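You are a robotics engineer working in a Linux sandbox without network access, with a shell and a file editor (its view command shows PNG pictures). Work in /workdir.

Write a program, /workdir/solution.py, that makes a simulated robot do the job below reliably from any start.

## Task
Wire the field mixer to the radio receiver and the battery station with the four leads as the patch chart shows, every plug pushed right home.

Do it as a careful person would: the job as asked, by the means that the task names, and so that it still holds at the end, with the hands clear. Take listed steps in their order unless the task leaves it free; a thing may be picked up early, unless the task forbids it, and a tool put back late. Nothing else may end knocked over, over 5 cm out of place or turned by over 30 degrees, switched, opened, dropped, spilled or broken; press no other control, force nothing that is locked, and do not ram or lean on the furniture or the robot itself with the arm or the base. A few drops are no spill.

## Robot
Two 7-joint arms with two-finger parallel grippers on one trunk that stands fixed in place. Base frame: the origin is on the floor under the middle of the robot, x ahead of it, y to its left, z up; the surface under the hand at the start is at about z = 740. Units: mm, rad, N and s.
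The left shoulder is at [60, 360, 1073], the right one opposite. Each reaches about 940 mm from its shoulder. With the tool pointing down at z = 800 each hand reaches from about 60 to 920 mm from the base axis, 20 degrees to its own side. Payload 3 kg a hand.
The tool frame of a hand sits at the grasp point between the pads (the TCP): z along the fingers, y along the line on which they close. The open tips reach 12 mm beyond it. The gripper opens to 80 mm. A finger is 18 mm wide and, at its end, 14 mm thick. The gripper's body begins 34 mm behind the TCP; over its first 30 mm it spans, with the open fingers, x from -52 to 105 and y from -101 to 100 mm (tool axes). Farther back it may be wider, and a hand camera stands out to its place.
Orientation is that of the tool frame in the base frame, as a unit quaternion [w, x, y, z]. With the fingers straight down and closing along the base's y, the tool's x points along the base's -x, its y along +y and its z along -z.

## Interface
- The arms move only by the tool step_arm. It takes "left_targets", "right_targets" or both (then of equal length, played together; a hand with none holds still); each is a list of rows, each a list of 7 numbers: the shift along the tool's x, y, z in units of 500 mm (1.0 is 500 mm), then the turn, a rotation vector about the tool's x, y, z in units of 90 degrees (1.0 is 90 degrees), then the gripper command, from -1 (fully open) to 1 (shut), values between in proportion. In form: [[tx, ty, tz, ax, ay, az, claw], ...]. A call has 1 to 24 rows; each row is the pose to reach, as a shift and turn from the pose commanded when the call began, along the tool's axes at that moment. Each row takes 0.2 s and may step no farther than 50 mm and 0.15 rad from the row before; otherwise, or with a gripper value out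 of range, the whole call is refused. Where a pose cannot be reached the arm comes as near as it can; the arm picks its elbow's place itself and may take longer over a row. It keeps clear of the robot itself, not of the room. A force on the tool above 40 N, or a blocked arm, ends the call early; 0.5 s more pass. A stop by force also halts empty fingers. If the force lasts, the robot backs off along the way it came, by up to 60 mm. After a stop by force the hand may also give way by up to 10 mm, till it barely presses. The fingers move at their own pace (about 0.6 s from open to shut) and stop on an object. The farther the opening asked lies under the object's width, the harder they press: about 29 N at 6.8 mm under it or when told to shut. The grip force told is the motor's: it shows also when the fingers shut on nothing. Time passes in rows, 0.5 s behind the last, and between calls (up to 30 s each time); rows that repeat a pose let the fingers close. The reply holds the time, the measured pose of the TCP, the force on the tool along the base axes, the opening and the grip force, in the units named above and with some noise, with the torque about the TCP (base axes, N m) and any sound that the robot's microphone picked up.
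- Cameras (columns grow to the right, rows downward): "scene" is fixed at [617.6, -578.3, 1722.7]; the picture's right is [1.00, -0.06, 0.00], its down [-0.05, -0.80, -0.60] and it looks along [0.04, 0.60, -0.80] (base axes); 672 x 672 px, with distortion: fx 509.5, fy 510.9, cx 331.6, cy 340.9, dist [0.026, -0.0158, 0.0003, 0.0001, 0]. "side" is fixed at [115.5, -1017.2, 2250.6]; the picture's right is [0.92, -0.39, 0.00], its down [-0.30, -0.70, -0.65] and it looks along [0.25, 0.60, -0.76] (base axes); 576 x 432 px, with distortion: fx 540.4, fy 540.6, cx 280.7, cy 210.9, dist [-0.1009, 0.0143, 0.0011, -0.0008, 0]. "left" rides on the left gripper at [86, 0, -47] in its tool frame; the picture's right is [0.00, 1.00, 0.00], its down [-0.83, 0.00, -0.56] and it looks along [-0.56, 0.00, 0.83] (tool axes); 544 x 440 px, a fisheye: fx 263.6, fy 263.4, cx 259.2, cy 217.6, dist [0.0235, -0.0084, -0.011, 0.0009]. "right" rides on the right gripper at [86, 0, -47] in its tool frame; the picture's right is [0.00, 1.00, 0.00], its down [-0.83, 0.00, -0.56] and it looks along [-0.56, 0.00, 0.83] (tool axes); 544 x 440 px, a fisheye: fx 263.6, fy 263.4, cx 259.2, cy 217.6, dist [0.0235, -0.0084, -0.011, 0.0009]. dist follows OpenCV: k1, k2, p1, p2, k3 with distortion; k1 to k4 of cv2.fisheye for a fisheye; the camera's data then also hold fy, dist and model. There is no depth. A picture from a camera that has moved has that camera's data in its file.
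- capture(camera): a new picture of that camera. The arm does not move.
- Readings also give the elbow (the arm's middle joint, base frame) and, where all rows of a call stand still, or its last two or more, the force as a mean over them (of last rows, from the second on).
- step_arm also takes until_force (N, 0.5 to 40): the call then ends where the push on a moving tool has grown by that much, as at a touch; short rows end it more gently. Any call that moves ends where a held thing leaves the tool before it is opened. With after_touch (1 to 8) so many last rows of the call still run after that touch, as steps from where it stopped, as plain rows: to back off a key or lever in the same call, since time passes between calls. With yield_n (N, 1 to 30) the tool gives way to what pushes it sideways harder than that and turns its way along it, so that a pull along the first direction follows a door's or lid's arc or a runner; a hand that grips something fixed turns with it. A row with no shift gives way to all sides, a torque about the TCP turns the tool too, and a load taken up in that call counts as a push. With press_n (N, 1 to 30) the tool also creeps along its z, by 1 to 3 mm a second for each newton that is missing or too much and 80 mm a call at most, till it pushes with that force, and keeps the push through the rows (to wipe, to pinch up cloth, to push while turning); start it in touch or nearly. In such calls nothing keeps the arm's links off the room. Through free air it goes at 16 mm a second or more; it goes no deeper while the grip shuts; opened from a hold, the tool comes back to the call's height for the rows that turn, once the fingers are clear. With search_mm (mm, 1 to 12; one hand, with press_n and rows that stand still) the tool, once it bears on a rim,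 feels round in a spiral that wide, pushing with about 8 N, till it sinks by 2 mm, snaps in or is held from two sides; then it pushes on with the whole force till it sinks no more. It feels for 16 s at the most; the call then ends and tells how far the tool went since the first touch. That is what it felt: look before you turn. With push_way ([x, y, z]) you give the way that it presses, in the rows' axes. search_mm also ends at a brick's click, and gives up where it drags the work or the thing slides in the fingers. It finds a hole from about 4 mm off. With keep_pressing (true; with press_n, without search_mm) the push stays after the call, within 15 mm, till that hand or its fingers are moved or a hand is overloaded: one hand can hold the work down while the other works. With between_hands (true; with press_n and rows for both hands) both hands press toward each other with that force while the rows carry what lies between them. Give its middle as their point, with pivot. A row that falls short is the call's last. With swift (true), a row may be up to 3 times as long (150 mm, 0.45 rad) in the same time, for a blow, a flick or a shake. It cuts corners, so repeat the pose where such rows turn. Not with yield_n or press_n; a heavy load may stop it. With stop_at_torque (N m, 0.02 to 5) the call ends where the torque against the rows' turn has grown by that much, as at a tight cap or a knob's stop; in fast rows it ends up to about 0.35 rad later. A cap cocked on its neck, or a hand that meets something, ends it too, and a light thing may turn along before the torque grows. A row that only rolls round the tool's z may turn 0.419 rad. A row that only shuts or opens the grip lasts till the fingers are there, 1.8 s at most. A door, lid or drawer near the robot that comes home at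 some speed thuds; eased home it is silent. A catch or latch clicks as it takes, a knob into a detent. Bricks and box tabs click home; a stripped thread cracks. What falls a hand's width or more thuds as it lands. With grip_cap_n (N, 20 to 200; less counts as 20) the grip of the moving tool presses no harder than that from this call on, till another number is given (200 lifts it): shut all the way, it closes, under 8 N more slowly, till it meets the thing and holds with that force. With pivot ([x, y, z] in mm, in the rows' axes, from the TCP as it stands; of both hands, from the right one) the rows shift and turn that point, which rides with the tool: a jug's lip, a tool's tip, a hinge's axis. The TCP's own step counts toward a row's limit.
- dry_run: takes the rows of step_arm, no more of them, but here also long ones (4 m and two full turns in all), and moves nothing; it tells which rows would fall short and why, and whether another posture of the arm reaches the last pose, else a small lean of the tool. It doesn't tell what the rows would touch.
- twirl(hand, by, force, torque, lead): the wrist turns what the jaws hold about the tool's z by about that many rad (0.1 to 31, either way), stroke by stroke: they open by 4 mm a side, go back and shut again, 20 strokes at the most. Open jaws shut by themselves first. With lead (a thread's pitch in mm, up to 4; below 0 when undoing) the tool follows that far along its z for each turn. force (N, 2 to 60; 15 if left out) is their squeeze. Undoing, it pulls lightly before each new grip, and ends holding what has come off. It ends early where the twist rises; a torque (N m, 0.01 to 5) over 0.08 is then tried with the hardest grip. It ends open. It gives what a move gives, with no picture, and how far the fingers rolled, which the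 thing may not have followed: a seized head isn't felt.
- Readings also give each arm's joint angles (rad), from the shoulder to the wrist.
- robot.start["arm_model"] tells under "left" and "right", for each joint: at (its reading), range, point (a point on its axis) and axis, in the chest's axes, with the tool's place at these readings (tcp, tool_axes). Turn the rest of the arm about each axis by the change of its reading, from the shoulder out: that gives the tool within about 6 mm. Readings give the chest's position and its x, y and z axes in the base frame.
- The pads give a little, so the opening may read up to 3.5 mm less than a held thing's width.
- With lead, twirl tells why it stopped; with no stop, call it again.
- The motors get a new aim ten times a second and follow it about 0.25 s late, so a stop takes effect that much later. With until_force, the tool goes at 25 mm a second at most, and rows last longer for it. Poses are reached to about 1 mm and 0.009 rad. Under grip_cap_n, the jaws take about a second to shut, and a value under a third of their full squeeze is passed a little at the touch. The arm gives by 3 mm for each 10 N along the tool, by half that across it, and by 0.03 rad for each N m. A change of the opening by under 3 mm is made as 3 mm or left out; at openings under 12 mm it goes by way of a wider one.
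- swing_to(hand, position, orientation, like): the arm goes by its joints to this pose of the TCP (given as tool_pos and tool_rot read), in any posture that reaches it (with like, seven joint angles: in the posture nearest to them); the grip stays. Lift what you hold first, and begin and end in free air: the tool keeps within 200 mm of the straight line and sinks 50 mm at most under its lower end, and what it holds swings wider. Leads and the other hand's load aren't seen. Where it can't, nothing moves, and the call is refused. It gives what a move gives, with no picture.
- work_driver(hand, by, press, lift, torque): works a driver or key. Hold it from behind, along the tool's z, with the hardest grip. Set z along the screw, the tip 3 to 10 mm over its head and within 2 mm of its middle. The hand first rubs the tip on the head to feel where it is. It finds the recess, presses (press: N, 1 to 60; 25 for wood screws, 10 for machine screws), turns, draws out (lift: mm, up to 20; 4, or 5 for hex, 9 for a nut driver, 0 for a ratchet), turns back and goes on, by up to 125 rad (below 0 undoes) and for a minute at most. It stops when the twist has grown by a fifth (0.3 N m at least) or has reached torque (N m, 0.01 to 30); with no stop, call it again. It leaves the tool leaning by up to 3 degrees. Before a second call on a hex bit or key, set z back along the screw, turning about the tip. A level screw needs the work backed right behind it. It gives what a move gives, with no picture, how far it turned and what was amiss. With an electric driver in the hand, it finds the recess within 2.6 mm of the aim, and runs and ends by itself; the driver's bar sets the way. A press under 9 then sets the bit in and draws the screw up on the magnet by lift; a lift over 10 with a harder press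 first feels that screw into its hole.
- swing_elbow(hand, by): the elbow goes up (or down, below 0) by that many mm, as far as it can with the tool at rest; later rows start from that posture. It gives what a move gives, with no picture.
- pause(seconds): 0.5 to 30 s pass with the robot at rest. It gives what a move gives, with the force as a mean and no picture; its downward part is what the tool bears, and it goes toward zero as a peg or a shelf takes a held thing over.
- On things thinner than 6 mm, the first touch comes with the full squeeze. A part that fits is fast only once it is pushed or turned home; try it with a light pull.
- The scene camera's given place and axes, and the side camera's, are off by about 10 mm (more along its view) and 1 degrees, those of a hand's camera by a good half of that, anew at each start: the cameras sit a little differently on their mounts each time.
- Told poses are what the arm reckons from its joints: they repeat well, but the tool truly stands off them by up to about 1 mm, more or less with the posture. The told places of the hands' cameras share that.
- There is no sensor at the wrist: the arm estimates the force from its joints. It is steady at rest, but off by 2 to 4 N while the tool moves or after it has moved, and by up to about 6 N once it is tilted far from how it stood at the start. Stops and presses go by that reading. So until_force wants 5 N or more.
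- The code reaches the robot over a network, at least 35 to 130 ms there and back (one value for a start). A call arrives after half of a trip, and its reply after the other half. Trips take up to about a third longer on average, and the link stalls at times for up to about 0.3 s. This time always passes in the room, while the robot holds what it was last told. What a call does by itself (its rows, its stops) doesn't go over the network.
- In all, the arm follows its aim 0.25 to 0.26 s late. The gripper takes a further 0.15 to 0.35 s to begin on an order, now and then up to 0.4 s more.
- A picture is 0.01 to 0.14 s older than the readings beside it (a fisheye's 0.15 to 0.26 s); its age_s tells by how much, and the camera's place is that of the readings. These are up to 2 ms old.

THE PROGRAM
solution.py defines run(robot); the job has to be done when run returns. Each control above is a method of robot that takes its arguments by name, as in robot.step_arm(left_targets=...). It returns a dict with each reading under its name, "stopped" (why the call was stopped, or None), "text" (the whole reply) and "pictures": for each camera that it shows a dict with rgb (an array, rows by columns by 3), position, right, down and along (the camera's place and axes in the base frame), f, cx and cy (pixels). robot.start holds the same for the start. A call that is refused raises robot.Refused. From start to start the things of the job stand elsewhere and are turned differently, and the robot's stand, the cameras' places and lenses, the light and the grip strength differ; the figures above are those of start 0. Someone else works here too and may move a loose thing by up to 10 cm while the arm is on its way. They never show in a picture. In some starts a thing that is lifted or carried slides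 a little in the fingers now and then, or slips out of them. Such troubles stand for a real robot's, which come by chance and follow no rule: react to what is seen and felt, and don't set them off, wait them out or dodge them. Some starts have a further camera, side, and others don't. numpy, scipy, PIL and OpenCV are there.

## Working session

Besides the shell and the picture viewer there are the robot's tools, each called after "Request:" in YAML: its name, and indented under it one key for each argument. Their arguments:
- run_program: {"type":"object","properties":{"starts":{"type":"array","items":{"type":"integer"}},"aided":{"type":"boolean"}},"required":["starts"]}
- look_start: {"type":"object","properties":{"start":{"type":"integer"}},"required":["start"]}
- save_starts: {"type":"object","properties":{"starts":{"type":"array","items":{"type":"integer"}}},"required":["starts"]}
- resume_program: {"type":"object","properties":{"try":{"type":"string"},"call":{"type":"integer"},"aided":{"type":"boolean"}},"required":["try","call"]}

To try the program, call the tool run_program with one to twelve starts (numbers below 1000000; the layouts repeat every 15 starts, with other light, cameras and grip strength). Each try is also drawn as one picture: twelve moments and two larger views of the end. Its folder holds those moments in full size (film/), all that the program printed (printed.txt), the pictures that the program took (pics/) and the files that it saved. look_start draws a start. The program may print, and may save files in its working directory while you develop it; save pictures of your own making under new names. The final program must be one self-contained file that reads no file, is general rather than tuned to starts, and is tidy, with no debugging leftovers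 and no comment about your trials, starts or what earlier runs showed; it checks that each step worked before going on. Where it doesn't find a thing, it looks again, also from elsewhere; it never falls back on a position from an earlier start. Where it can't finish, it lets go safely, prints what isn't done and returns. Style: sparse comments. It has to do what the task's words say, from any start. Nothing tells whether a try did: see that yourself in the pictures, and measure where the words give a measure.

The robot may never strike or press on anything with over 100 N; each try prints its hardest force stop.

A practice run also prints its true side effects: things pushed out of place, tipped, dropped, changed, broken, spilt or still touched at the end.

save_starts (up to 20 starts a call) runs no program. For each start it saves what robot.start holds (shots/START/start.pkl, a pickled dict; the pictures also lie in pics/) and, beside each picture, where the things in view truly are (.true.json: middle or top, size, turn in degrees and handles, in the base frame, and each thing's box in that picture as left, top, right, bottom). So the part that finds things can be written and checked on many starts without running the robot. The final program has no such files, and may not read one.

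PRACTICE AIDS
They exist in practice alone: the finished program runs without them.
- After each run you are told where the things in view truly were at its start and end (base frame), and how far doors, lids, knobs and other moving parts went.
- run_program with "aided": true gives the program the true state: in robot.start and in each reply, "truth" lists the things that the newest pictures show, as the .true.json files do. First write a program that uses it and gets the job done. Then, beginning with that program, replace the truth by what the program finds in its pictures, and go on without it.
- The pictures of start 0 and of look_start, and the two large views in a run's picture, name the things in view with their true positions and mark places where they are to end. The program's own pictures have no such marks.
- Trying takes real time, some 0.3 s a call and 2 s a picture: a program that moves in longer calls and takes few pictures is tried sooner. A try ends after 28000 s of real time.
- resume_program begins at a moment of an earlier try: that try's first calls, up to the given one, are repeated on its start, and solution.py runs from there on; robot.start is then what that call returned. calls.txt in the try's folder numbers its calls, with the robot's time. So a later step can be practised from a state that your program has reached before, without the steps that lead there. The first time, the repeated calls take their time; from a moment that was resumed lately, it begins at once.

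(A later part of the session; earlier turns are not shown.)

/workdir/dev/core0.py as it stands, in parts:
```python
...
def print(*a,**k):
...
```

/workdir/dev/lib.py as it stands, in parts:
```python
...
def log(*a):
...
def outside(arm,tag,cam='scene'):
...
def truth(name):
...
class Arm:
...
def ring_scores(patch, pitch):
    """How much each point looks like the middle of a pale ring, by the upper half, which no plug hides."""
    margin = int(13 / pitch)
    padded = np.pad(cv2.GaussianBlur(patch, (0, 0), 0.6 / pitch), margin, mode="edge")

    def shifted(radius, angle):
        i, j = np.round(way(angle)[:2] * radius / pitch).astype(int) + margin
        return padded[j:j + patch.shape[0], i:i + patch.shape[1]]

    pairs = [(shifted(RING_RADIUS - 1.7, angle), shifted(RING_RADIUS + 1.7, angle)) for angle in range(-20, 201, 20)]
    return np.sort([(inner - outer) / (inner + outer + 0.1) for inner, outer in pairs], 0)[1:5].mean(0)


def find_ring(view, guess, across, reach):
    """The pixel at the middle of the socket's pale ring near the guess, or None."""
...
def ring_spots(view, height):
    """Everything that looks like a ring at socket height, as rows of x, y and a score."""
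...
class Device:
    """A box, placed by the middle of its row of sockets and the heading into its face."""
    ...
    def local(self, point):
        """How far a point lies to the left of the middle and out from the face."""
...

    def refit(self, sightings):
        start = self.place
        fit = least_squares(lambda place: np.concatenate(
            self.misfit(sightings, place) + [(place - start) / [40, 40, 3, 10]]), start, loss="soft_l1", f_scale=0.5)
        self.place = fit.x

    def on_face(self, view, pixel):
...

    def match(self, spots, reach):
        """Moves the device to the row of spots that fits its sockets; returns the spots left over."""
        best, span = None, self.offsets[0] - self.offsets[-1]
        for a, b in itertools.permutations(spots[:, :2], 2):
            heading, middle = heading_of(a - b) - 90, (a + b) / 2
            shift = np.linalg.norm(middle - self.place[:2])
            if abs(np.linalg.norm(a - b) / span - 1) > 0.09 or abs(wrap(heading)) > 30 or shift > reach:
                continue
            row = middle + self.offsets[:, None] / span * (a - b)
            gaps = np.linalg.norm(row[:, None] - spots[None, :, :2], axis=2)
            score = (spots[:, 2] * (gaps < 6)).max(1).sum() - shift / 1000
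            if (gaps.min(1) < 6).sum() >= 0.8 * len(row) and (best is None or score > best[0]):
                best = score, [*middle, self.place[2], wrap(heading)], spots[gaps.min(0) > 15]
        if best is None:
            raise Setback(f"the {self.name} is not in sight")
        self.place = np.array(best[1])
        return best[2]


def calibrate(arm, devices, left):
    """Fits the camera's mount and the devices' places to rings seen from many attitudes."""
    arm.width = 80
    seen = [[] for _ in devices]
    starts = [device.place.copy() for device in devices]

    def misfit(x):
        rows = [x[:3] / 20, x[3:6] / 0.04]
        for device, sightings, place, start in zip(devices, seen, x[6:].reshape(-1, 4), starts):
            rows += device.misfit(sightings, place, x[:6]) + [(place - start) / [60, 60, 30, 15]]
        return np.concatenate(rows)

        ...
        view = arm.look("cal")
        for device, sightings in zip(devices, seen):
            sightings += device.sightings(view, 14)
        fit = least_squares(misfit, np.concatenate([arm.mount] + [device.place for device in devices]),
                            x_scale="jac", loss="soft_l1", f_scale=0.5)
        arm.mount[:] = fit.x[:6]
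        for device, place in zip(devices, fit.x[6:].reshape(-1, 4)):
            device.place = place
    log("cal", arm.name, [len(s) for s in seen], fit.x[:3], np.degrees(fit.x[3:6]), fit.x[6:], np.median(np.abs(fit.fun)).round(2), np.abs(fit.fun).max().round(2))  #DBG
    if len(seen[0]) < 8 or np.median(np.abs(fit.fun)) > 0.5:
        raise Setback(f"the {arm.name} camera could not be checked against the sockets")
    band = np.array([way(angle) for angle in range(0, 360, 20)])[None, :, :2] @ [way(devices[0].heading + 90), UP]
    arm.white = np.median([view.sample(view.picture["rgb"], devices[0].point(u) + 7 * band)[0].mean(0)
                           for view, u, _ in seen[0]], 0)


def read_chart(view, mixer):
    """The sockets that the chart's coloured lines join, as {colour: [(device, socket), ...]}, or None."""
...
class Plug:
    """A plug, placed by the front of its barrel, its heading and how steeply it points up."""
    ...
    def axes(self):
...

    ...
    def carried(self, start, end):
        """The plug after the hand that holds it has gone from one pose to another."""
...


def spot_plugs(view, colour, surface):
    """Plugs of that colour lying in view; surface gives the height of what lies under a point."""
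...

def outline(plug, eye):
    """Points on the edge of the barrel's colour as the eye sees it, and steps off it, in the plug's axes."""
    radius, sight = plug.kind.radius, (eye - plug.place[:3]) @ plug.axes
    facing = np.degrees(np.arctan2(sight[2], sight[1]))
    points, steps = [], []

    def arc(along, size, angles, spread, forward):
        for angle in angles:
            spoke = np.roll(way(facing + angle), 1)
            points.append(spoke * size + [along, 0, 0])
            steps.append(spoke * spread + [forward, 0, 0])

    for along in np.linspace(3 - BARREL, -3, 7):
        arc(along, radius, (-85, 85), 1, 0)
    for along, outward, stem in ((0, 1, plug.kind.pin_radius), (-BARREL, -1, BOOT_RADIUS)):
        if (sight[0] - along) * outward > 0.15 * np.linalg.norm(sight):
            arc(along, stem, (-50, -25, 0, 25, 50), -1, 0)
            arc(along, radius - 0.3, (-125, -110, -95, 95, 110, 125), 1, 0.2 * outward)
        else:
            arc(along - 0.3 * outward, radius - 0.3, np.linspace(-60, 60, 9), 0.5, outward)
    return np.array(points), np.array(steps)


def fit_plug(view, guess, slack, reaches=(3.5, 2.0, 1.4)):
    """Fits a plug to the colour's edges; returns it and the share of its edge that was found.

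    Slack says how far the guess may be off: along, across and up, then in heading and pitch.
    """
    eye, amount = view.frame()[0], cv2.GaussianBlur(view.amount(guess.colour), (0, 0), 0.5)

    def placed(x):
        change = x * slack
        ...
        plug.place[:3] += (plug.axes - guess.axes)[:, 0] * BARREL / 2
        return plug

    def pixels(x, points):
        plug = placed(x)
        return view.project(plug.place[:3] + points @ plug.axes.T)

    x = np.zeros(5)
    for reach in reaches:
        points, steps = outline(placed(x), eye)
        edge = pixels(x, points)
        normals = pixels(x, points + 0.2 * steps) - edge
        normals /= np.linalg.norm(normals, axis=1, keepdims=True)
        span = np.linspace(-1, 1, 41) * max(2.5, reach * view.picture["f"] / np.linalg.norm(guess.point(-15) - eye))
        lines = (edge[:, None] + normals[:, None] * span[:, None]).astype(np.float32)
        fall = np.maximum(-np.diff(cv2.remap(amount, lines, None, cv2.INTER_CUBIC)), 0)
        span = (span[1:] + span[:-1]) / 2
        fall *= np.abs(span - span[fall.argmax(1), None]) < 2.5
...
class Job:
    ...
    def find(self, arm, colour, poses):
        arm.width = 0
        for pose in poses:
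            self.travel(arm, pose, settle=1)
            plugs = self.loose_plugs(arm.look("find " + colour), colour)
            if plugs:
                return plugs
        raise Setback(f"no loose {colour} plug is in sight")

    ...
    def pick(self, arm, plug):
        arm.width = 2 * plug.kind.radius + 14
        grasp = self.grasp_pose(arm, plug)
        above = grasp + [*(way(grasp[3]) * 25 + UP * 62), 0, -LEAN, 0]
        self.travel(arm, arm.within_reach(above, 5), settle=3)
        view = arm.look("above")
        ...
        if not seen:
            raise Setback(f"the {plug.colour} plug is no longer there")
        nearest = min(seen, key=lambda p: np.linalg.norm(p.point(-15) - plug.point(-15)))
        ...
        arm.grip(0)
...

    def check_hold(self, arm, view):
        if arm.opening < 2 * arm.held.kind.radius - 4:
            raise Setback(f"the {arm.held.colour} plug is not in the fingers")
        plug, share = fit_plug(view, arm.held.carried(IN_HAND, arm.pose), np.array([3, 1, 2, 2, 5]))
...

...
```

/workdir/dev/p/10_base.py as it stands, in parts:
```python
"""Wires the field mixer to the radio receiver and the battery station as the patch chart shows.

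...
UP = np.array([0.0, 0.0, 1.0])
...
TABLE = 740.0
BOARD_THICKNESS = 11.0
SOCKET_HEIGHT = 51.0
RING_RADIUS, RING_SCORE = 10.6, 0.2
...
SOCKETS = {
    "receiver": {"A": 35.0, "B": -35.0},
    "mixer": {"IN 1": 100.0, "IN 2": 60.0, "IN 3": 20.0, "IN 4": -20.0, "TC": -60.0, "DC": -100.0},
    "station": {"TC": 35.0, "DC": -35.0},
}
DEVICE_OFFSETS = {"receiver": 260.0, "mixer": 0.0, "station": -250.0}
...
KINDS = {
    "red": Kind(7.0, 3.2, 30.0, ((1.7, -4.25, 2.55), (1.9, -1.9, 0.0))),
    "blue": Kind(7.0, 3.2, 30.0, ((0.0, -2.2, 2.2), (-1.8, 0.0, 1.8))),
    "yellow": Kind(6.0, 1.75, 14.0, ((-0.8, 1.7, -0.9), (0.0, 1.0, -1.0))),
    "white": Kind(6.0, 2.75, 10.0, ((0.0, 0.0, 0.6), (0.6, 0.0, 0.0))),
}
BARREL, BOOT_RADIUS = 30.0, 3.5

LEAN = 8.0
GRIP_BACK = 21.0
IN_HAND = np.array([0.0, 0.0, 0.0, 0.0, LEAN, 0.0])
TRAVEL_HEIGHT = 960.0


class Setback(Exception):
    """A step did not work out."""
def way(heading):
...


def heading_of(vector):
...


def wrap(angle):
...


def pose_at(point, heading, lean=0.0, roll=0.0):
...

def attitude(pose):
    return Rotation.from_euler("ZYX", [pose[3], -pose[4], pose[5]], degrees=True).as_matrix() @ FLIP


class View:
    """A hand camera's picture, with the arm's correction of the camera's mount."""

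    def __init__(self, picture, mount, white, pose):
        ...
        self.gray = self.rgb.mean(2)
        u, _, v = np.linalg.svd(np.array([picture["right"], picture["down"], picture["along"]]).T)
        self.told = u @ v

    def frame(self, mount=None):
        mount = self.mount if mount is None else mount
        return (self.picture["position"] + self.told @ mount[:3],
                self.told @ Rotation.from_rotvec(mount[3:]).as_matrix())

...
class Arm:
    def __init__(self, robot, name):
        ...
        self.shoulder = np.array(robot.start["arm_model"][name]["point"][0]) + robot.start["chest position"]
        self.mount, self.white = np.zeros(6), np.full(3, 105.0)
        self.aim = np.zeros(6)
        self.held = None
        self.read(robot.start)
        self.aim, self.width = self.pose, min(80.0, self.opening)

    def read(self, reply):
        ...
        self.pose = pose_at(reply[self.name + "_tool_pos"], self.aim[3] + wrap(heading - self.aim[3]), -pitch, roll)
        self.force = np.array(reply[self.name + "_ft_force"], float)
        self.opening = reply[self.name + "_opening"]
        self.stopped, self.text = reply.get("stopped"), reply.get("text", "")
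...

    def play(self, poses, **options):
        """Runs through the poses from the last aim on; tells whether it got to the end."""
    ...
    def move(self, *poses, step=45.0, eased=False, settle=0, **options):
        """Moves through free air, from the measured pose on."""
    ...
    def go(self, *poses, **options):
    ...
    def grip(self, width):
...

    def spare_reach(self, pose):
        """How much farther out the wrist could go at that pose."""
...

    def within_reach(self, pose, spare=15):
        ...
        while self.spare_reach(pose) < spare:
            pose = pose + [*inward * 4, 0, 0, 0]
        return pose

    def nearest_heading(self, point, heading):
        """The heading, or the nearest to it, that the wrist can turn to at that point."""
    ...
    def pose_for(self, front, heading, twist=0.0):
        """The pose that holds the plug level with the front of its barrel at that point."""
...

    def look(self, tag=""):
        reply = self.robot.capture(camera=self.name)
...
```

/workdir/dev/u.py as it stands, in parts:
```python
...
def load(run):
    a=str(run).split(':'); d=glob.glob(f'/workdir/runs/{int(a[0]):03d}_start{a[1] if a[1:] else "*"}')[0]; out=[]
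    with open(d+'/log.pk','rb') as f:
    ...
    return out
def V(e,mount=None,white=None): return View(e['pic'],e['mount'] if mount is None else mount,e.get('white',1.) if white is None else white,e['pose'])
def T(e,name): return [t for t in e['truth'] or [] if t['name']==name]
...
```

```bash
cd /workdir/dev; mkdir -p old; cp -r p old/p1; python - <<'EOF'
import re
b=open('p/10_base.py').read()
b=b.replace('''BARREL, BOOT_RADIUS = 30.0, 3.5

LEAN = 8.0
GRIP_BACK = 21.0
IN_HAND = np.array([0.0, 0.0, 0.0, 0.0, LEAN, 0.0])
TRAVEL_HEIGHT = 960.0
''','''BARREL, BOOT_RADIUS = 30.0, 3.5
HOME_GAP = 1.8

LEAN, RAKE_LEAN = 8.0, -25.0
GRIP_BACK = 22.0
IN_HAND = np.array([0.0, 0.0, 0.0, 0.0, LEAN, 0.0])
TRAVEL_HEIGHT = 960.0
LOOKOUTS = ((520, 720), (690, -310), (480, 420), (480, 130), (480, -80), (430, -330), (720, 700), (380, 750))
''')
b=b.replace('''def attitude(pose):''','''def shifted(pose, shift):
    return pose + [*shift, 0, 0, 0]


def fingertip_drop(lean):
    """How far the fingers' lowest corner lies under the TCP."""
    return 12 * np.cos(np.radians(lean)) + 9 * abs(np.sin(np.radians(lean)))


def camera_axes(picture):
    u, _, v = np.linalg.svd(np.array([picture["right"], picture["down"], picture["along"]]).T)
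    return u @ v


def attitude(pose):''')
b=b.replace('''"""A hand camera's picture, with the arm's correction of the camera's mount."""''','''"""A hand camera's picture; mount holds the camera's shift from the TCP and a correction of its axes."""''')
b=b.replace('''        u, _, v = np.linalg.svd(np.array([picture["right"], picture["down"], picture["along"]]).T)
        self.told = u @ v
''','''        self.told = camera_axes(picture)
''')
b=b.replace('''        return (self.picture["position"] + self.told @ mount[:3],
                self.told @ Rotation.from_rotvec(mount[3:]).as_matrix())''','''        return self.pose[:3] + self.told @ mount[:3], self.told @ Rotation.from_rotvec(mount[3:]).as_matrix()''')
b=b.replace('''        self.mount, self.white = np.zeros(6), np.full(3, 105.0)
        self.aim = np.zeros(6)
        self.held = None
        self.read(robot.start)
        self.aim, self.width = self.pose, min(80.0, self.opening)
''','''        self.aim, self.held = np.zeros(6), None
        self.read(robot.start)
        self.aim, self.width = self.pose, min(80.0, self.opening)
        picture = robot.start["pictures"][name]
        self.told_mount = np.r_[camera_axes(picture).T @ (picture["position"] - self.pose[:3]), 0, 0, 0]
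        self.mount, self.white = self.told_mount.copy(), np.full(3, 105.0)
''')
b=b.replace('''        self.force = np.array(reply[self.name + "_ft_force"], float)
''','''        self.force = np.array(reply[self.name + "_ft_force"], float)  #DBG
''')
b=b.replace('''    def spare_reach(self, pose):''','''    def touch_down(self, pose):
        """Lowers the hand till it meets what lies under it, which should be about at that pose."""
        self.go(shifted(pose, UP * 22), settle=1)
        if self.move(shifted(pose, UP * 3), step=4, until_force=6):
            self.move(shifted(pose, UP * -13), step=0.7, until_force=5)
        log("touch", self.pose[2] - pose[2], (self.stopped or "")[:70])  #DBG

    def spare_reach(self, pose):''')
b=b.replace("pose = pose + [*inward * 4, 0, 0, 0]","pose = shifted(pose, inward * 4)")
b=b.replace('''    def look(self, tag=""):''','''    def holding(self):
        """The held plug as it stands now."""
        return self.held.carried(IN_HAND, self.pose)

    def look(self, tag=""):''')
open('p/10_base.py','w').write(b)

s=open('p/20_rings.py').read()
s=s.replace("def shifted(radius, angle):","def spoke(radius, angle):").replace("(shifted(RING_RADIUS - 1.7, angle), shifted(RING_RADIUS + 1.7, angle))","(spoke(RING_RADIUS - 1.7, angle), spoke(RING_RADIUS + 1.7, angle))")
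s=s.replace("[(place - start) / [40, 40, 3, 10]]","[(place - start) / [20, 20, 0.1, 3]]")
s=s.replace('''        return best[2]

''','''        return best[2]

    def relocate(self, view):
        """Finds the device again, also where it has been moved; returns the sightings."""
        sightings = self.sightings(view, 14)
        unmoved = sum(np.linalg.norm(self.on_face(view, pixel) - self.point(u)) < 4 for _, u, pixel in sightings)
        if 2 * unmoved < len(self.offsets):
            log("wide search", self.name, unmoved, len(sightings))  #DBG
            self.match(ring_spots(view, self.place[2]), 150)
            sightings = self.sightings(view, 10)
        self.refit(sightings)
        return sightings

''')
s=s.replace("rows = [x[:3] / 20, x[3:6] / 0.04]","rows = [(x[:6] - arm.told_mount) / [20, 20, 20, 0.04, 0.04, 0.04]]")
s=s.replace("fit.x[:3], np.degrees","fit.x[:3] - arm.told_mount[:3], np.degrees")
open('p/20_rings.py','w').write(s)

s=open('p/40_plugs.py').read()
s=s.replace('def outline(plug, eye):','def outline(plug, eye, sides):')
s=s.replace('''    for along in np.linspace(3 - BARREL, -3, 7):
''','''    for along in np.linspace(3 - BARREL, -3, 7 if sides else 0):
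''')
s=s.replace("arc(along, radius - 0.3, (-125, -110, -95, 95, 110, 125), 1, 0.2 * outward)","arc(along, radius - 0.3, (-125, -110, -95, 95, 110, 125) if sides else (-125, 125), 1, 0.2 * outward)")
s=s.replace("def fit_plug(view, guess, slack, reaches=(3.5, 2.0, 1.4)):","def fit_plug(view, guess, slack, sides=True):")
s=s.replace("for reach in reaches:","for reach in (3.5, 2.0, 1.4):").replace("outline(placed(x), eye)","outline(placed(x), eye, sides)")
s+='''def measure_gap(view, colour, hole, heading):
    """How far a plug of that colour stands out from being home in the hole, or None if there is none."""
    guesses = [Plug(colour, [*(hole - way(heading) * gap), heading, 0]) for gap in np.arange(0, KINDS[colour].pin, 5)]
    plug, share = max((fit_plug(view, guess, np.array([4, 0.3, 0.1, 1.5, 1])) for guess in guesses), key=lambda f: f[1])
    log("gap", colour, (hole - plug.place[:3]) @ way(heading), "share", share, "true", true_gap(colour, hole))  #DBG
    return (hole - plug.place[:3]) @ way(heading) if share > 0.42 else None


'''
open('p/40_plugs.py','w').write(s)
EOF
cat > p/50_job.py <<'EOF'
class Job:
    def __init__(self, robot):
        self.left, self.right = Arm(robot, "left"), Arm(robot, "right")
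        self.mishaps = (Setback, robot.Refused)
        self.board, self.devices, self.wiring = None, {}, {}
        self.gaps, self.snaps = {}, collections.Counter()
        self.clues, self.turned = {}, set()
        self.setbacks = 0

    @property
    def table(self):
        return self.board.place[2] - SOCKET_HEIGHT

    def surface(self, point):
        if point is None:
            return self.table
        left, out = self.board.local(point)
        return self.table + BOARD_THICKNESS * (abs(left) < 400 and -110 < out < 181)

    def spot(self, left, out, height):
        return self.board.point(left, out, height - SOCKET_HEIGHT)

    def socket(self, end, out=0.0, up=0.0):
        return self.devices[end[0]].point(SOCKETS[end[0]][end[1]], out, up)

    def colour_of(self, end):
        return next(colour for colour, ends in self.wiring.items() if end in ends)

    def partner(self, end):
        return next(other for other in self.wiring[self.colour_of(end)] if other != end)

    def side_of(self, end):
        """1 if the socket lies to the left of its partner, else -1."""
        return np.sign(self.board.local(self.socket(end))[0] - self.board.local(self.socket(self.partner(end)))[0])

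    def is_home(self, end):
        return end in self.gaps and (self.gaps[end] < HOME_GAP or self.gaps[end] < 3 and self.snaps[end] > 1)

    def other(self, arm):
        return self.right if arm is self.left else self.left

    def arm_for(self, end):
        return self.right if end[0] == "station" else self.left

    def variation(self):
        """A number that changes with each setback, so that a new try differs from the last."""
        return (0, 1, -1)[self.setbacks % 3]

    def travel(self, arm, pose, **options):
        """Goes up, across and down to the pose, with the other arm out of the way."""
        if arm is not None and self.other(arm).pose[2] < 1040 or abs(self.other(arm).pose[1]) < 450:
            self.park(self.other(arm))
        self.hop(arm, pose, **options)

    def hop(self, arm, pose, **options):
        height = max(TRAVEL_HEIGHT, min(arm.pose[2], pose[2]))
        way_points = [arm.within_reach(pose_at([*p[:2], max(p[2], height)], *p[3:])) for p in (arm.pose, pose)]
        arm.go(*way_points, pose, **options)

    def park(self, arm):
        self.hop(arm, pose_at([400, 620 if arm is self.left else -480, 1050], 0))

    def survey(self):
        """Finds the devices, checks both hand cameras against their sockets and reads the chart."""
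        left, right = self.left, self.right
        left.width = 0
        self.travel(left, pose_at([500 - 40 * abs(self.variation()), 250 + 60 * self.variation(), 960], 0, 20), settle=2)
        spots = ring_spots(left.look("panel"), TABLE + SOCKET_HEIGHT)
        mixer = Device("mixer", [700, 250, TABLE + SOCKET_HEIGHT, 0])
        spots = mixer.match(spots, 500)
        self.devices = {"mixer": mixer}
        for name in ("receiver", "station"):
            self.devices[name] = Device(name, [*mixer.point(DEVICE_OFFSETS[name]), mixer.heading])
            spots = self.devices[name].match(spots, 130)
        calibrate(left, [mixer, self.devices["receiver"]], 100)
        self.board = Device("mixer", mixer.place)
        left.width = 0
        left.go(pose_at(mixer.point(0, 100, 200), mixer.heading, 20))
        for sideways, out, lean in ((0, -20, 36), (50, 0, 32), (-50, 0, 40), (0, 50, 36)):
            left.go(pose_at(mixer.point(sideways, out, 230), mixer.heading, lean), settle=2)
            wiring = read_chart(left.look("chart"), mixer)
            if wiring:
                break
        else:
            raise Setback("the patch chart could not be read")
        left.go(pose_at(mixer.point(0, 100, 230), mixer.heading))
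        station = self.devices["station"]
        self.travel(right, pose_at(station.point(0, 200, 130), station.heading, 20), settle=2)
        station.match(ring_spots(right.look("panel"), station.place[2]), 150)
        calibrate(right, [station, Device("mixer", mixer.place)], 20)
        self.wiring = wiring

    def loose_plugs(self, view, colour):
        """The plugs of that colour that lie in view, without those that sit in sockets."""
        eye, found = view.frame()[0], []
        seated = [self.socket(end, self.gaps[end] + BARREL / 2) - eye for end in self.wiring[colour] if end in self.gaps]
        for plug in spot_plugs(view, colour, self.surface):
            middle = plug.point(-BARREL / 2)
            left, out = self.board.local(middle)
            ray = (middle - eye) / np.linalg.norm(middle - eye)
            if (out > 10 or abs(left) > 370) and all(np.linalg.norm(np.cross(ray, s)) > 22 for s in seated):
                found.append(plug)
        log("plugs", colour, [(p.place[:4].round(), round(float(p.score), 2)) for p in found])  #DBG
        return found

    def find(self, colour, end):
        """Looks for the lead's loose plugs, first where they should be, then all over the table."""
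        own = self.arm_for(end)
        clue = self.clues.get(colour, (own, LOOKOUTS[own is self.right]))
        lookouts = sorted(LOOKOUTS, key=lambda point: np.linalg.norm(np.subtract(point, clue[1][:2])))
        for k, (arm, point) in enumerate([clue] + [(self.left if p[1] > 0 else self.right, p) for p in lookouts]):
            arm.width = 0
            pose = pose_at([*point[:2], self.table + (230 if k else 260)], 30 * self.variation() * (k > 0), -5)
            self.travel(arm, arm.within_reach(pose), settle=1)
            plugs = self.loose_plugs(arm.look("find " + colour), colour)
            if plugs:
                self.clues[colour] = arm, point
                return plugs
        self.inspect_lead(colour)
        raise Setback(f"no loose {colour} plug is in sight")

    def grasp_pose(self, arm, plug):
        point = plug.point(-GRIP_BACK)
        height = self.surface(point) + fingertip_drop(LEAN)
        return pose_at([*point[:2], height], arm.nearest_heading(point, plug.heading), LEAN)

    def spare_for(self, arm, plug):
        return arm.spare_reach(self.grasp_pose(arm, plug)) - 12

    def leaves_untwisted(self, arm, plug, end):
        """Whether the wrist can turn the plug to its socket the way round that bends the lead into a plain U."""
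        bend = 120 * self.side_of(end)
        return abs(self.grasp_pose(arm, plug)[3] - bend - wrap(plug.heading - bend)) < 25

    def look_closer(self, arm, plug):
        """Goes over the plug and measures it, following it if it lies elsewhere by now."""
        for attempt in range(3):
            grasp = self.grasp_pose(arm, plug)
            above = arm.within_reach(pose_at(grasp[:3] + way(grasp[3]) * 25 + UP * 62, grasp[3]), 5)
            if self.board.local(above)[1] < 110 and abs(self.board.local(above)[0]) < 420:
                above = shifted(above, UP * 25)
            self.travel(arm, above, settle=3)
            view = arm.look("above")
            seen = self.loose_plugs(view, plug.colour)
            if not seen:
                break
            nearest = min(seen, key=lambda p: np.linalg.norm(p.place[:3] - plug.place[:3]))
            moved = np.linalg.norm(nearest.place[:3] - plug.place[:3]) > 20 or abs(wrap(nearest.heading - plug.heading)) > 30
            plug, share = fit_plug(view, nearest, np.array([5, 5, 0.01, 10, 0.01]))
            log("closer", plug.place, share, moved, true_offset(plug))  #DBG
            if not moved:
                return plug
        raise Setback(f"the {plug.colour} plug is no longer there")

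    def pick(self, arm, plug):
        arm.width = 2 * plug.kind.radius + 14
        plug = self.look_closer(arm, plug)
        grasp = self.grasp_pose(arm, plug)
        if arm.spare_reach(grasp) < 5:
            raise Setback(f"the {plug.colour} plug is out of reach")
        arm.width += 0.3 * abs(wrap(grasp[3] - plug.heading))
        arm.touch_down(grasp)
        touched = arm.pose[2]
        arm.move(shifted(arm.pose, UP * 0.6))
        arm.grip(0)
        ahead = np.linalg.norm(plug.place[:2] - arm.pose[:2])
        below = fingertip_drop(LEAN) + arm.pose[2] - touched - plug.kind.radius
        arm.held = Plug(plug.colour, [ahead, 0, -below, 0, 0])
        log("held0", arm.held.place, arm.opening, arm.spare_reach(grasp))  #DBG
        self.check_grip(arm)
        inward = way(heading_of(self.spot(0, 150, 0) - arm.pose[:3]))
        arm.go(shifted(arm.pose, UP * 15), shifted(arm.pose, UP * 50 + inward * 10), step=15, settle=2)
        self.check_hold(arm, arm.look("lifted"))

    def check_grip(self, arm):
        if not -4 < arm.opening - 2 * arm.held.kind.radius < 0.5:
            raise Setback(f"the {arm.held.colour} plug is not in the fingers")

    def check_hold(self, arm, view):
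        """Allows for a small slide in the fingers and gives up on a large one."""
        self.check_grip(arm)
        held, pin = arm.held, arm.held.kind.pin
        seen, share = fit_plug(view, arm.holding(), np.array([0.01, 0.7, 2, 1, 5]), sides=False)
        seen = seen.carried(arm.pose, IN_HAND)
        rise, tilt = seen.point(pin)[2] - held.point(pin)[2], seen.place[4] - held.place[4] - 1
        log("held", seen.place, "share", share, "rise", rise, "tilt", tilt, arm.opening, true_offset(arm.holding()))  #DBG
        if share < 0.5 or abs(seen.place[4]) > 8 or not -10.5 < seen.place[2] < -2:
            raise Setback(f"the {held.colour} plug has slid in the fingers")
        if abs(rise) > 1.6 or abs(tilt) > 2.5:
            held.place[[2, 4]] = seen.place[2], seen.place[4] - 1

    def rake(self, arm, plug):
        """Draws a plug that lies too far out towards the arm with the shut fingers."""
        middle = plug.point(-BARREL / 2)
        inward = way(heading_of(arm.shoulder - middle))
        start = pose_at(middle - inward * 18, arm.nearest_heading(middle, heading_of(inward)), RAKE_LEAN)
        start[2] = self.surface(middle) + fingertip_drop(RAKE_LEAN)
        log("rake", start, arm.spare_reach(start), self.spare_for(arm, plug))  #DBG
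        if arm.spare_reach(start) < 0:
            raise Setback(f"the {plug.colour} plug is out of reach")
        arm.width = 0
        self.travel(arm, shifted(start, UP * 40))
        arm.touch_down(start)
        arm.move(shifted(arm.pose, UP * 2))
        arm.move(shifted(arm.pose, inward * (40 - self.spare_for(arm, plug))), step=6, until_force=12)
        arm.go(shifted(arm.pose, UP * 8 - inward * 6), shifted(arm.pose, UP * 60), step=15)

    def spread(self, arm, end):
        """Lifts the lead clear of the others and lays its second plug on the table before the mixer."""
        left, heading = self.board.local(self.socket(end))[0], self.board.heading
        across = left - 200 * self.side_of(end)
        arm.go(arm.within_reach(pose_at([*arm.pose[:2], self.table + 500], arm.pose[3], LEAN), 25), step=35, eased=True)
        outside(arm, "hang")  #DBG
        over = arm.within_reach(pose_at(self.spot(across, 195, 500), heading, LEAN), 25)
        arm.go(over, step=30, eased=True, settle=6)
        self.clues[arm.held.colour] = arm, over[:3] - way(heading) * 70
        self.check_grip(arm)
        arm.go(shifted(over, UP * -40), self.panel_pose(end), step=20)
        outside(arm, "laid"); log("laid", true_plugs(arm.held.colour), over[:3])  #DBG

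    def put_down(self, arm, end):
        """Lays the held plug on the table before its socket, where both hands reach it."""
        side, colour = self.side_of(end), arm.held.colour
        front = self.spot(self.board.local(self.socket(end))[0] - 20 * side, 240, arm.held.kind.radius)
        heading = arm.nearest_heading(front, self.board.heading + 40 * side)
        pose = arm.within_reach(pose_at([*(front - way(heading) * GRIP_BACK)[:2], self.table + fingertip_drop(LEAN)], heading, LEAN))
        self.clues[colour] = self.arm_for(end), pose[:3]
        lift = max(0, self.table + 110 - arm.pose[2])
        arm.go(shifted(arm.pose, UP * lift), shifted(pose, UP * 95), step=25)
        arm.touch_down(pose)
        self.let_go(arm)

    def let_go(self, arm):
        arm.grip(24)
        arm.held = None
        arm.go(shifted(arm.pose, UP * 35 - way(arm.pose[3]) * 5), step=15)

    def panel_pose(self, end):
        """From here the hand sees the device's sockets, past a held plug and its cable."""
        device = self.devices[end[0]]
        left = SOCKETS[end[0]][end[1]] - (20 if end[0] == "mixer" else 35) * np.sign(SOCKETS[end[0]][end[1]])
        return pose_at(device.point(left + 12 * self.variation(), 170, 100), device.heading, 20)

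    def find_hole(self, view, end):
        device = self.devices[end[0]]
        pixel = find_ring(view, self.socket(end), way(device.heading + 90), 6)
        if pixel is None:
            raise Setback(f"the {end[0]}'s socket {end[1]} is not in sight")
        return device.on_face(view, pixel)

    def insert(self, arm, end):
        device, pin = self.devices[end[0]], arm.held.kind.pin
        arm.go(shifted(arm.pose, UP * max(0, self.table + 110 - arm.pose[2])), self.panel_pose(end), step=25, settle=2)
        view = arm.look("panel")
        self.check_hold(arm, view)
        sightings = device.relocate(view)
        log("dev", device.place, len(sightings), true_device(device))  #DBG
        arm.go(arm.pose_for(self.socket(end, 64, -10), device.heading), step=25, settle=3)
        view = arm.look("aim")
        self.check_hold(arm, view)
        device.refit(sightings + device.sightings(view, 6))
        hole = self.find_hole(view, end)
        log("hole", hole, hole - self.socket(end), device.place)  #DBG
        inward = way(device.heading)
        arm.go(arm.pose_for(hole - inward * (pin + 12), device.heading), step=20)
        arm.move(arm.pose_for(hole - inward * (pin + 3), device.heading), step=3, settle=1, until_force=8)
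        if not self.push(arm, end, hole):
            arm.look("rim")  #DBG
            arm.move(arm.pose, arm.pose, press_n=7, search_mm=4, push_way=(attitude(arm.pose).T @ inward).tolist())
            log("search", arm.text[-260:])  #DBG
            front = arm.holding().place[:3]
            if not self.push(arm, end, front + inward * ((hole - front) @ inward)):
                raise Setback(f"the {arm.held.colour} plug missed its socket")
        self.let_go(arm)
        self.inspect([end])

    def push(self, arm, end, hole):
        """Works the plug in, twisting it so that it goes at a force that doesn't shove the device away.

        Returns False if the pin bears on the rim.
        """
        heading, pin = self.devices[end[0]].heading, arm.held.kind.pin
        inward = way(heading)

        def at(depth, twist=0.0):
            return arm.pose_for(hole + inward * (depth - pin), heading, twist)

        def measure():
            offset = arm.holding().place[:3] - hole
            return offset @ inward + pin, offset - inward * (offset @ inward)

        arm.aim = arm.pose
        goal = depth = measure()[0]
        for _ in range(45):
            start, goal, before = goal, max(goal + 0.4, depth + 3), depth
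            arm.play([at(start + (goal - start) * k / 12, 9.2 * np.sin(np.pi * k / 3)) for k in range(1, 13)])
            depth, aside = measure()
            log("push", goal, depth, arm.force, "snap" in arm.text, arm.stopped)  #DBG
            self.check_grip(arm)
            if "snap" in arm.text:
                self.snaps[end] += 1
                arm.play([at(depth + 2)] * 2)
                break
            if arm.stopped or depth > pin + 6 or depth < 3 and depth - before < 0.4:
                break
            if depth > 4:
                hole = hole + aside / 2
        arm.play([at(depth - 0.3)] * 2)
        if depth >= 3:
            self.gaps[end] = max(HOME_GAP, pin - depth)
        return depth >= 3

    def push_again(self, end):
        """Takes hold of a plug that stands out of its socket and pushes it home."""
        arm, device = self.arm_for(end), self.devices[end[0]]
        self.inspect([end])
        if end not in self.gaps or self.is_home(end):
            return
        arm.width = 24
        arm.held = Plug(self.colour_of(end), [GRIP_BACK, 0, -6, 0, 0])
        grasp, arm.held, held = arm.pose_for(self.socket(end, self.gaps[end]), device.heading), None, arm.held
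        arm.go(shifted(grasp, UP * 30), step=20, settle=1)
        if not arm.move(grasp, step=4, settle=2, until_force=6):
            raise Setback(f"the fingers could not get round the {held.colour} plug")
        arm.grip(0)
        arm.held = held
        self.check_grip(arm)
        self.push(arm, end, arm.holding().place[:3] + way(device.heading) * self.gaps[end])
        self.let_go(arm)
        self.inspect([end])

    def inspect(self, ends):
        """Measures how far the plugs stand out of these neighbouring sockets."""
        arm, device = self.arm_for(ends[0]), self.devices[ends[0][0]]
        left = np.mean([SOCKETS[name][socket] for name, socket in ends])
        arm.width = 24
        for attempt, sideways in enumerate((0, 20, -20)):
            if attempt:
                self.travel(arm, self.panel_pose(ends[0]), settle=2)
                device.relocate(arm.look("panel"))
            pose = pose_at(device.point(left + sideways, 35, 75), device.heading, 18)
            if np.linalg.norm(arm.pose[:3] - pose[:3]) < 60:
                arm.go(pose, settle=3)
            else:
                self.travel(arm, pose, settle=3)
            view = arm.look("check")
            sightings = device.sightings(view, 14)
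            if len(sightings) < 2:
                continue
            device.refit(sightings)
            holes = {u: device.on_face(view, pixel) for _, u, pixel in sightings}
            gaps = {end: measure_gap(view, self.colour_of(end), holes.get(SOCKETS[end[0]][end[1]], self.socket(end)),
                                     device.heading) for end in ends}
            log("dev", device.place, len(sightings), true_device(device))  #DBG
            if None not in gaps.values() or attempt:
                self.gaps = {end: gap for end, gap in {**self.gaps, **gaps}.items() if gap is not None}
                return
        raise Setback(f"the {device.name}'s sockets are not in sight")

    def inspect_lead(self, colour):
        for end in self.wiring[colour]:
            self.inspect([end])

    def inspect_all(self):
        for name, sockets in SOCKETS.items():
            for side in (1, -1) if name == "mixer" else (0,):
                ends = [end for ends in self.wiring.values() for end in ends
                        if end[0] == name and sockets[end[1]] * side >= 0]
                if ends:
                    self.inspect(ends)

    def advance(self, colour, end):
        """Takes the next step towards getting a plug home in that socket."""
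        if end in self.gaps:
            return self.push_again(end)
        arm = self.arm_for(end)
        helper, first = self.other(arm), self.partner(end) not in self.gaps
        plug = max(self.find(colour, end), key=lambda p: self.spare_for(arm, p))
        awkward = not (first or colour in self.turned or self.leaves_untwisted(arm, plug, end))
        if self.spare_for(helper, plug) > 0 and (
                self.spare_for(arm, plug) < 0 or awkward and self.leaves_untwisted(helper, plug, end)):
            self.pick(helper, plug)
            self.put_down(helper, end)
            self.turned.add(colour)
        elif self.spare_for(arm, plug) < 0:
            self.rake(max((arm, helper), key=lambda a: self.spare_for(a, plug)), plug)
        else:
            self.pick(arm, plug)
            if first:
                self.spread(arm, end)
            self.insert(arm, end)

    def recover(self, end):
        """Empties the hands and lifts them."""
        for arm in (self.left, self.right):
            try:
                if arm.held and arm.opening > 1.5 and end not in self.gaps:
                    if self.devices[end[0]].local(arm.pose)[1] < 90 and arm.pose[2] > self.table + 35:
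                        arm.move(shifted(arm.pose, way(arm.pose[3]) * -50), step=10)
                    self.put_down(arm, end)
                elif arm.held and arm.opening <= 1.5:
                    self.clues[arm.held.colour] = arm, arm.pose[:3] - way(arm.pose[3]) * 40
            except self.mishaps as mishap:
                print(f"Setback: {mishap}.")
            if arm.held or arm.pose[2] < self.table + 110:
                arm.held = None
                arm.grip(24)
                arm.move(arm.within_reach(shifted(arm.pose, UP * 70), 0), step=15)

    def attempt(self, step, *arguments, end=None):
        snapshot(self, step.__name__, arguments)  #DBG
        try:
            step(*arguments)
            return True
        except self.mishaps as mishap:
            print(f"Setback: {mishap}.")
            log("SETBACK", mishap); outside(self.left, "setback")  #DBG
            self.setbacks += 1
            self.recover(end)
            return False

    def missing(self):
        return [end for ends in self.wiring.values() for end in ends if not self.is_home(end)]

    def wire(self, colour):
        for _ in range(10):
            ends = sorted((end for end in self.wiring[colour] if not self.is_home(end)),
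                          key=lambda end: (end not in self.gaps, end[0] == "mixer"))
            if ends:
                self.attempt(self.advance, colour, ends[0], end=ends[0])


def run(robot):
    job = Job(robot)
    job = restore(job)  #DBG
    for _ in range(5):
        if not job.wiring:
            job.attempt(job.survey)
    for _ in range(3 if job.wiring else 0):
        for colour in ("white", "yellow", "blue", "red"):
            job.wire(colour)
        if job.attempt(job.inspect_all) and not job.missing():
            break
    for arm in (job.left, job.right):
        job.attempt(job.park, arm)
    if not job.wiring:
        print("Not done: the devices or the patch chart could not be made out, so no lead is plugged in.")
    for device, socket in job.missing():
        print(f"Not done: the {job.colour_of((device, socket))} plug is not home in the {device}'s socket {socket}.")
    outside(job.left, "end")  #DBG
EOF
cat >> p/00_dbg.py <<'EOF'
def _plugs(colour): return truth(colour+' plug')
def true_plugs(colour): return [(t['centre'],t['tilt']) for t in _plugs(colour)]
def true_offset(plug):
    mid=plug.point((plug.kind.pin-40)/2)
    return [((_np.array(t['centre'])-mid)@plug.axes,t['tilt']) for t in _plugs(plug.colour) if _np.linalg.norm(t['centre']-mid)<30]
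_FULL={'mixer':('field mixer',48.3),'receiver':('radio receiver',47.2),'station':('battery station',49.2)}
def true_device(d):
    return [(_np.array(t['centre'])-way(t['yaw']+90)*_FULL[d.name][1])[:2].round(1).tolist()+[t['yaw']+90] for t in truth(_FULL[d.name][0])]
def true_gap(colour,hole):
    return [round(float(hole[0]-t['centre'][0]+(KINDS[colour].pin-40)/2),1) for t in _plugs(colour) if _np.linalg.norm(t['centre']-hole)<45]
RESUME=None
class _Count:
    def __init__(s,r): s._r=r; s.start=r.start; s.Refused=r.Refused
    def __getattr__(s,n):
        f=getattr(s._r,n)
        def g(*a,**k): _CALLS[0]+=1; return f(*a,**k)
        return g
def snapshot(job,name,args):
    log('=====',name,[a for a in args if isinstance(a,(str,tuple))],'call',_CALLS[0])
    arm=lambda a:dict(mount=a.mount,told_mount=a.told_mount,white=a.white,aim=a.aim,width=a.width,held=a.held and (a.held.colour,a.held.place))
    d=dict(call=_CALLS[0],left=arm(job.left),right=arm(job.right),board=job.board and job.board.place,devices={n:d.place for n,d in job.devices.items()},
           clues={c:(a.name,p) for c,(a,p) in job.clues.items()},rest={k:v for k,v in vars(job).items() if k not in('left','right','board','devices','clues','mishaps')})
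    with open('state.pk','ab') as f: _pk.dump(d,f)
def restore(job):
    job.left.robot=job.right.robot=_Count(job.left.robot)
    if RESUME:
        d=_pk.loads(RESUME); _CALLS[0]=d['call']
        for a in (job.left,job.right):
            vars(a).update(d[a.name]); a.held=a.held and Plug(*a.held); a.read(a.robot.start); a.aim=a.pose
        job.board=None if d['board'] is None else Device('mixer',d['board']); job.devices={n:Device(n,p) for n,p in d['devices'].items()}
        job.clues={c:(getattr(job,a),p) for c,(a,p) in d['clues'].items()}; vars(job).update(d['rest'])
    return job
EOF
cat > build.py <<'EOF'
import sys,glob,re,pickle
# build.py debug [RUN:start CALL] [tail.py] -> solution.py (debug build); build.py final -> clean build; no argument -> lib only
parts=sorted(glob.glob('/workdir/dev/p/*.py')); A=sys.argv[1:]
s=''.join(open(p).read() for p in parts)
open('/workdir/dev/lib.py','w').write(s)
if A==['final']:
    s=''.join(open(p).read() for p in parts if '00_dbg' not in p)
    s=''.join(l for l in s.splitlines(True) if not l.rstrip().endswith('#DBG'))
    s=re.sub(r'\.look\([^()]*\)','.look()',s).replace('def look(self, tag=""):','def look(self):')
    open('/workdir/solution.py','w').write(s.rstrip()+'\n')
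elif A:
    if len(A)>2:
        a=A[1].split(':'); d=glob.glob(f'/workdir/runs/{int(a[0]):03d}_start{a[1] if a[1:] else "*"}')[0]
        with open(d+'/state.pk','rb') as f:
            while True:
                st=pickle.load(f)
                if st['call']==int(A[2]): break
        s=s.replace('RESUME=None','RESUME='+repr(pickle.dumps(st)))
        s=s.replace('picture = robot.start["pictures"][name]','picture = dict(position=np.zeros(3),right=[1,0,0],down=[0,1,0],along=[0,0,1])')
    for t in A:
        if t.endswith('.py'): s+='\n'+open(t).read()
    open('/workdir/solution.py','w').write(s)
compile(s,'solution.py','exec')
EOF
python - <<'EOF'
s=open('/workdir/dev/p/50_job.py').read()
s=s.replace("if arm is not None and self.other(arm).pose[2] < 1040 or abs","if self.other(arm).pose[2] < 1040 or abs")
open('/workdir/dev/p/50_job.py','w').write(s)
u=open('/workdir/dev/u.py').read()
u=u.replace("def V(e,mount=None,white=None): return View(e['pic'],e['mount'] if mount is None else mount,","def V(e,mount=None,white=None): return View(e['pic'],(e['mount'] if abs(e['mount'][2])>40 else e['mount']+[0,-44.3,-87.2,0,0,0]) if mount is None else mount,")
open('/workdir/dev/u.py','w').write(u)
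EOF
python build.py debug; cat > x.py <<'EOF'
from u import *
L=load(11)
sets={'white':[(21.85,-7.3,[21,25,26]),(21.93,-7.6,[33,34,35])],'blue':[(22.45,-6.6,[42,46,47]),(21.62,-6.6,[53,54,55])],'red':[(22.34,-6.6,[62,66,67]),(22.18,-6.9,[73,74,75])],'yellow':[(21.5,-7.3,[82,86,87]),(22,-7.6,[93,94,95])]}
for c,ss in sets.items():
  for along,up,ids in ss:
    for i in ids:
        e=L[i]; v=V(e); out=f'{i} {c:6}'
        for da,du,dp in ((0,0,0),(0,2,0),(0,-3,0),(0,0,5),(0,0,-10),(0,6,0),(0,-6,0),(6,0,15),(-8,0,-15)):
            g=Plug(c,[along+da,0,up+du,0,dp])
            p,share=fit_plug(v,g.carried(IN_HAND,e['pose']),np.array([0.01,.7,2,1.0,5]),False)
            h=p.carried(e['pose'],IN_HAND); pin=h.kind.pin
            out+=f' | {share:.2f} {h.point(pin)[2]-g.point(pin)[2]:5.1f} {h.place[4]-dp-1:5.1f}'
        print(out)
EOF
python x.py
```

```text
21 white  | 0.62   0.2   0.9 | 0.56  -1.4   1.4 | 0.75   3.0   0.6 | 0.75  -0.8  -4.3 | 0.50  -1.0  -5.1 | 0.31  -1.6  -4.7 | 0.62  -6.7 -16.9 | 0.44  -3.1 -10.9 | 0.62   2.0  -0.9
25 white  | 0.94   0.2   0.9 | 0.94  -1.8   0.9 | 0.94   3.2   0.9 | 0.94  -0.6  -4.1 | 0.94   2.0  10.6 | 0.50   1.4  -1.8 | 0.94   6.1   0.8 | 0.81  -3.9 -12.0 | 0.56   1.7  -1.5
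26 white  | 0.88  -0.0   0.5 | 0.88  -2.0   0.5 | 0.88   3.0   0.5 | 0.88  -0.9  -4.4 | 0.94   1.7  10.1 | 0.50   0.5  -1.6 | 0.69   6.1   1.5 | 0.88  -4.1 -12.3 | 0.69   3.4   7.8
33 white  | 0.88  -0.4  -0.0 | 0.88  -2.4  -0.1 | 0.88   2.6  -0.1 | 0.88  -1.2  -5.1 | 0.62   0.2   4.1 | 0.31   1.1   3.6 | 0.88   5.6  -0.1 | 0.88  -4.7 -12.8 | 0.69   2.7   4.4
34 white  | 0.69  -0.3   0.1 | 0.50   2.2   6.4 | 0.69   2.7   0.1 | 0.69  -1.1  -4.7 | 0.38   3.8   6.7 | 0.31  -5.3 -10.5 | 0.62   5.6   0.0 | 0.50   0.5  -5.9 | 0.62   1.1  -3.9
35 white  | 0.88  -0.4   0.0 | 0.88  -2.4   0.0 | 0.88   2.6  -0.0 | 0.88  -1.3  -5.0 | 0.62  -0.6   0.1 | 0.38  -4.5  -9.7 | 0.88   5.6   0.0 | 0.88  -4.7 -12.7 | 0.50   1.4  -2.4
42 blue   | 0.88  -0.2  -1.0 | 0.94  -2.2  -0.9 | 0.94   2.8  -1.0 | 0.88  -2.8  -6.0 | 0.69   3.2   5.8 | 0.62  -8.8  -5.7 | 0.88   5.6  -1.1 | 1.00  -8.6 -13.7 | 0.56   4.8   4.8
46 blue   | 1.00   0.6  -0.1 | 1.00  -1.4  -0.1 | 1.00   3.6  -0.1 | 1.00  -2.0  -5.1 | 1.00   5.6   9.3 | 0.56   0.4   2.9 | 1.00   6.5  -0.3 | 0.88  -7.8 -12.9 | 0.69   6.3   6.8
47 blue   | 1.00   0.8   0.0 | 1.00  -1.2   0.1 | 1.00   3.9   0.1 | 1.00  -1.8  -5.0 | 0.69   5.4   8.8 | 0.62 -11.3 -11.2 | 1.00   6.6  -0.1 | 0.88  -7.5 -12.6 | 0.69   6.3   6.8
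53 blue   | 0.88   0.2  -0.6 | 0.88  -1.7  -0.6 | 0.88   3.3  -0.6 | 0.88  -2.4  -5.6 | 0.62   1.2   1.6 | 0.62  -8.4  -5.5 | 0.88   6.0  -0.8 | 0.94  -8.2 -13.4 | 0.62   4.4   3.5
54 blue   | 1.00   0.9   0.0 | 1.00  -1.1   0.0 | 1.00   3.9   0.0 | 1.00  -1.7  -5.0 | 1.00   6.1  10.0 | 0.25   6.6   8.6 | 0.50 -11.4 -17.1 | 0.81  -7.5 -12.8 | 0.69   7.2   8.0
55 blue   | 1.00   1.1   0.2 | 1.00  -0.9   0.2 | 1.00   4.1   0.2 | 1.00  -1.5  -4.8 | 1.00   6.4  10.2 | 0.62  -8.1  -5.5 | 0.50 -17.0 -22.4 | 0.88  -7.3 -12.5 | 0.75   7.3   8.2
62 red    | 1.00   1.3   0.8 | 1.00  -0.7   0.7 | 1.00   4.3   0.7 | 1.00  -1.3  -4.3 | 1.00   6.3  10.3 | 0.62  -8.7  -6.5 | 0.94   7.1   0.5 | 0.94  -7.1 -11.9 | 0.62   4.1   2.6
66 red    | 1.00   1.4   0.9 | 1.00  -0.6   0.9 | 1.00   4.4   0.9 | 1.00  -1.2  -4.1 | 1.00   6.6  10.7 | 0.44 -10.9 -12.9 | 0.44  -9.5 -14.9 | 0.88  -7.0 -11.8 | 0.69   6.9   7.6
67 red    | 1.00   1.3   0.8 | 1.00  -0.7   0.8 | 1.00   4.3   0.7 | 1.00  -1.3  -4.2 | 1.00   6.4  10.6 | 0.69  -8.1  -5.3 | 0.62 -17.2 -22.3 | 0.88  -7.1 -11.9 | 0.69   7.0   7.9
73 red    | 0.94   0.6  -0.5 | 0.94  -1.4  -0.5 | 0.94   3.6  -0.5 | 0.94  -2.0  -5.5 | 0.62   1.8   2.3 | 0.56  -8.2  -5.7 | 0.69   7.2   0.7 | 0.88  -7.9 -13.4 | 0.56   4.7   3.5
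74 red    | 1.00   0.6  -0.5 | 1.00  -1.4  -0.5 | 1.00   3.6  -0.5 | 1.00  -2.0  -5.5 | 0.62   2.6   3.8 | 0.44  -3.8  -4.5 | 0.19 -10.1 -12.5 | 0.94  -7.9 -13.3 | 0.62   4.0   2.3
75 red    | 0.94   0.6  -0.5 | 0.94  -1.4  -0.5 | 0.94   3.6  -0.5 | 0.94  -2.0  -5.5 | 0.69   4.1   6.5 | 0.56 -11.7 -12.1 | 0.69 -16.7 -22.3 | 1.00  -7.8 -13.1 | 0.62   6.0   6.1
82 yellow | 1.00   0.1   0.5 | 1.00  -2.0   0.3 | 1.00   3.1   0.4 | 1.00  -1.1  -4.4 | 0.75   1.9   8.4 | 0.69 -10.1 -15.9 | 0.69  -4.2 -12.4 | 0.88  -4.9 -12.3 | 0.69   4.3   8.8
86 yellow | 0.75   0.4   1.0 | 0.81  -1.4   1.3 | 0.69   3.1   0.5 | 0.81  -0.6  -3.6 | 0.62  -2.3  -7.9 | 0.62 -10.3 -17.0 | 0.50  -6.2 -14.8 | 0.75  -4.3 -11.4 | 0.56   1.6  -1.7
87 yellow | 0.94   0.4   0.6 | 0.81  -1.5   1.2 | 0.81   3.3   0.7 | 0.88  -0.8  -4.2 | 0.56   2.2   8.4 | 0.38  -1.5  -5.6 | 0.81   6.4   1.0 | 0.75  -4.7 -12.0 | 0.50   1.8  -0.8
93 yellow | 0.81   0.4  -0.1 | 0.81  -1.6  -0.1 | 0.81   3.3  -0.3 | 0.88  -0.9  -5.2 | 0.62  -1.6  -6.8 | 0.69  -9.6 -15.5 | 0.81   5.5  -1.3 | 0.88  -4.7 -13.0 | 0.81   5.9  12.4
94 yellow | 0.81   0.2  -0.6 | 0.81  -1.8  -0.6 | 0.81   3.3  -0.4 | 0.81  -1.1  -5.7 | 0.56   1.4   4.8 | 0.62  -7.9  -8.5 | 0.50  -0.0  -8.4 | 0.75  -4.9 -13.4 | 0.56   3.3   4.6
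95 yellow | 0.81   0.5  -0.2 | 0.88  -1.4  -0.1 | 0.94   3.5  -0.2 | 0.75  -0.7  -5.2 | 0.56   1.0   2.4 | 0.56  -9.1 -14.5 | 0.75   6.1  -0.6 | 0.69  -4.6 -13.0 | 0.50   3.9   5.2
```

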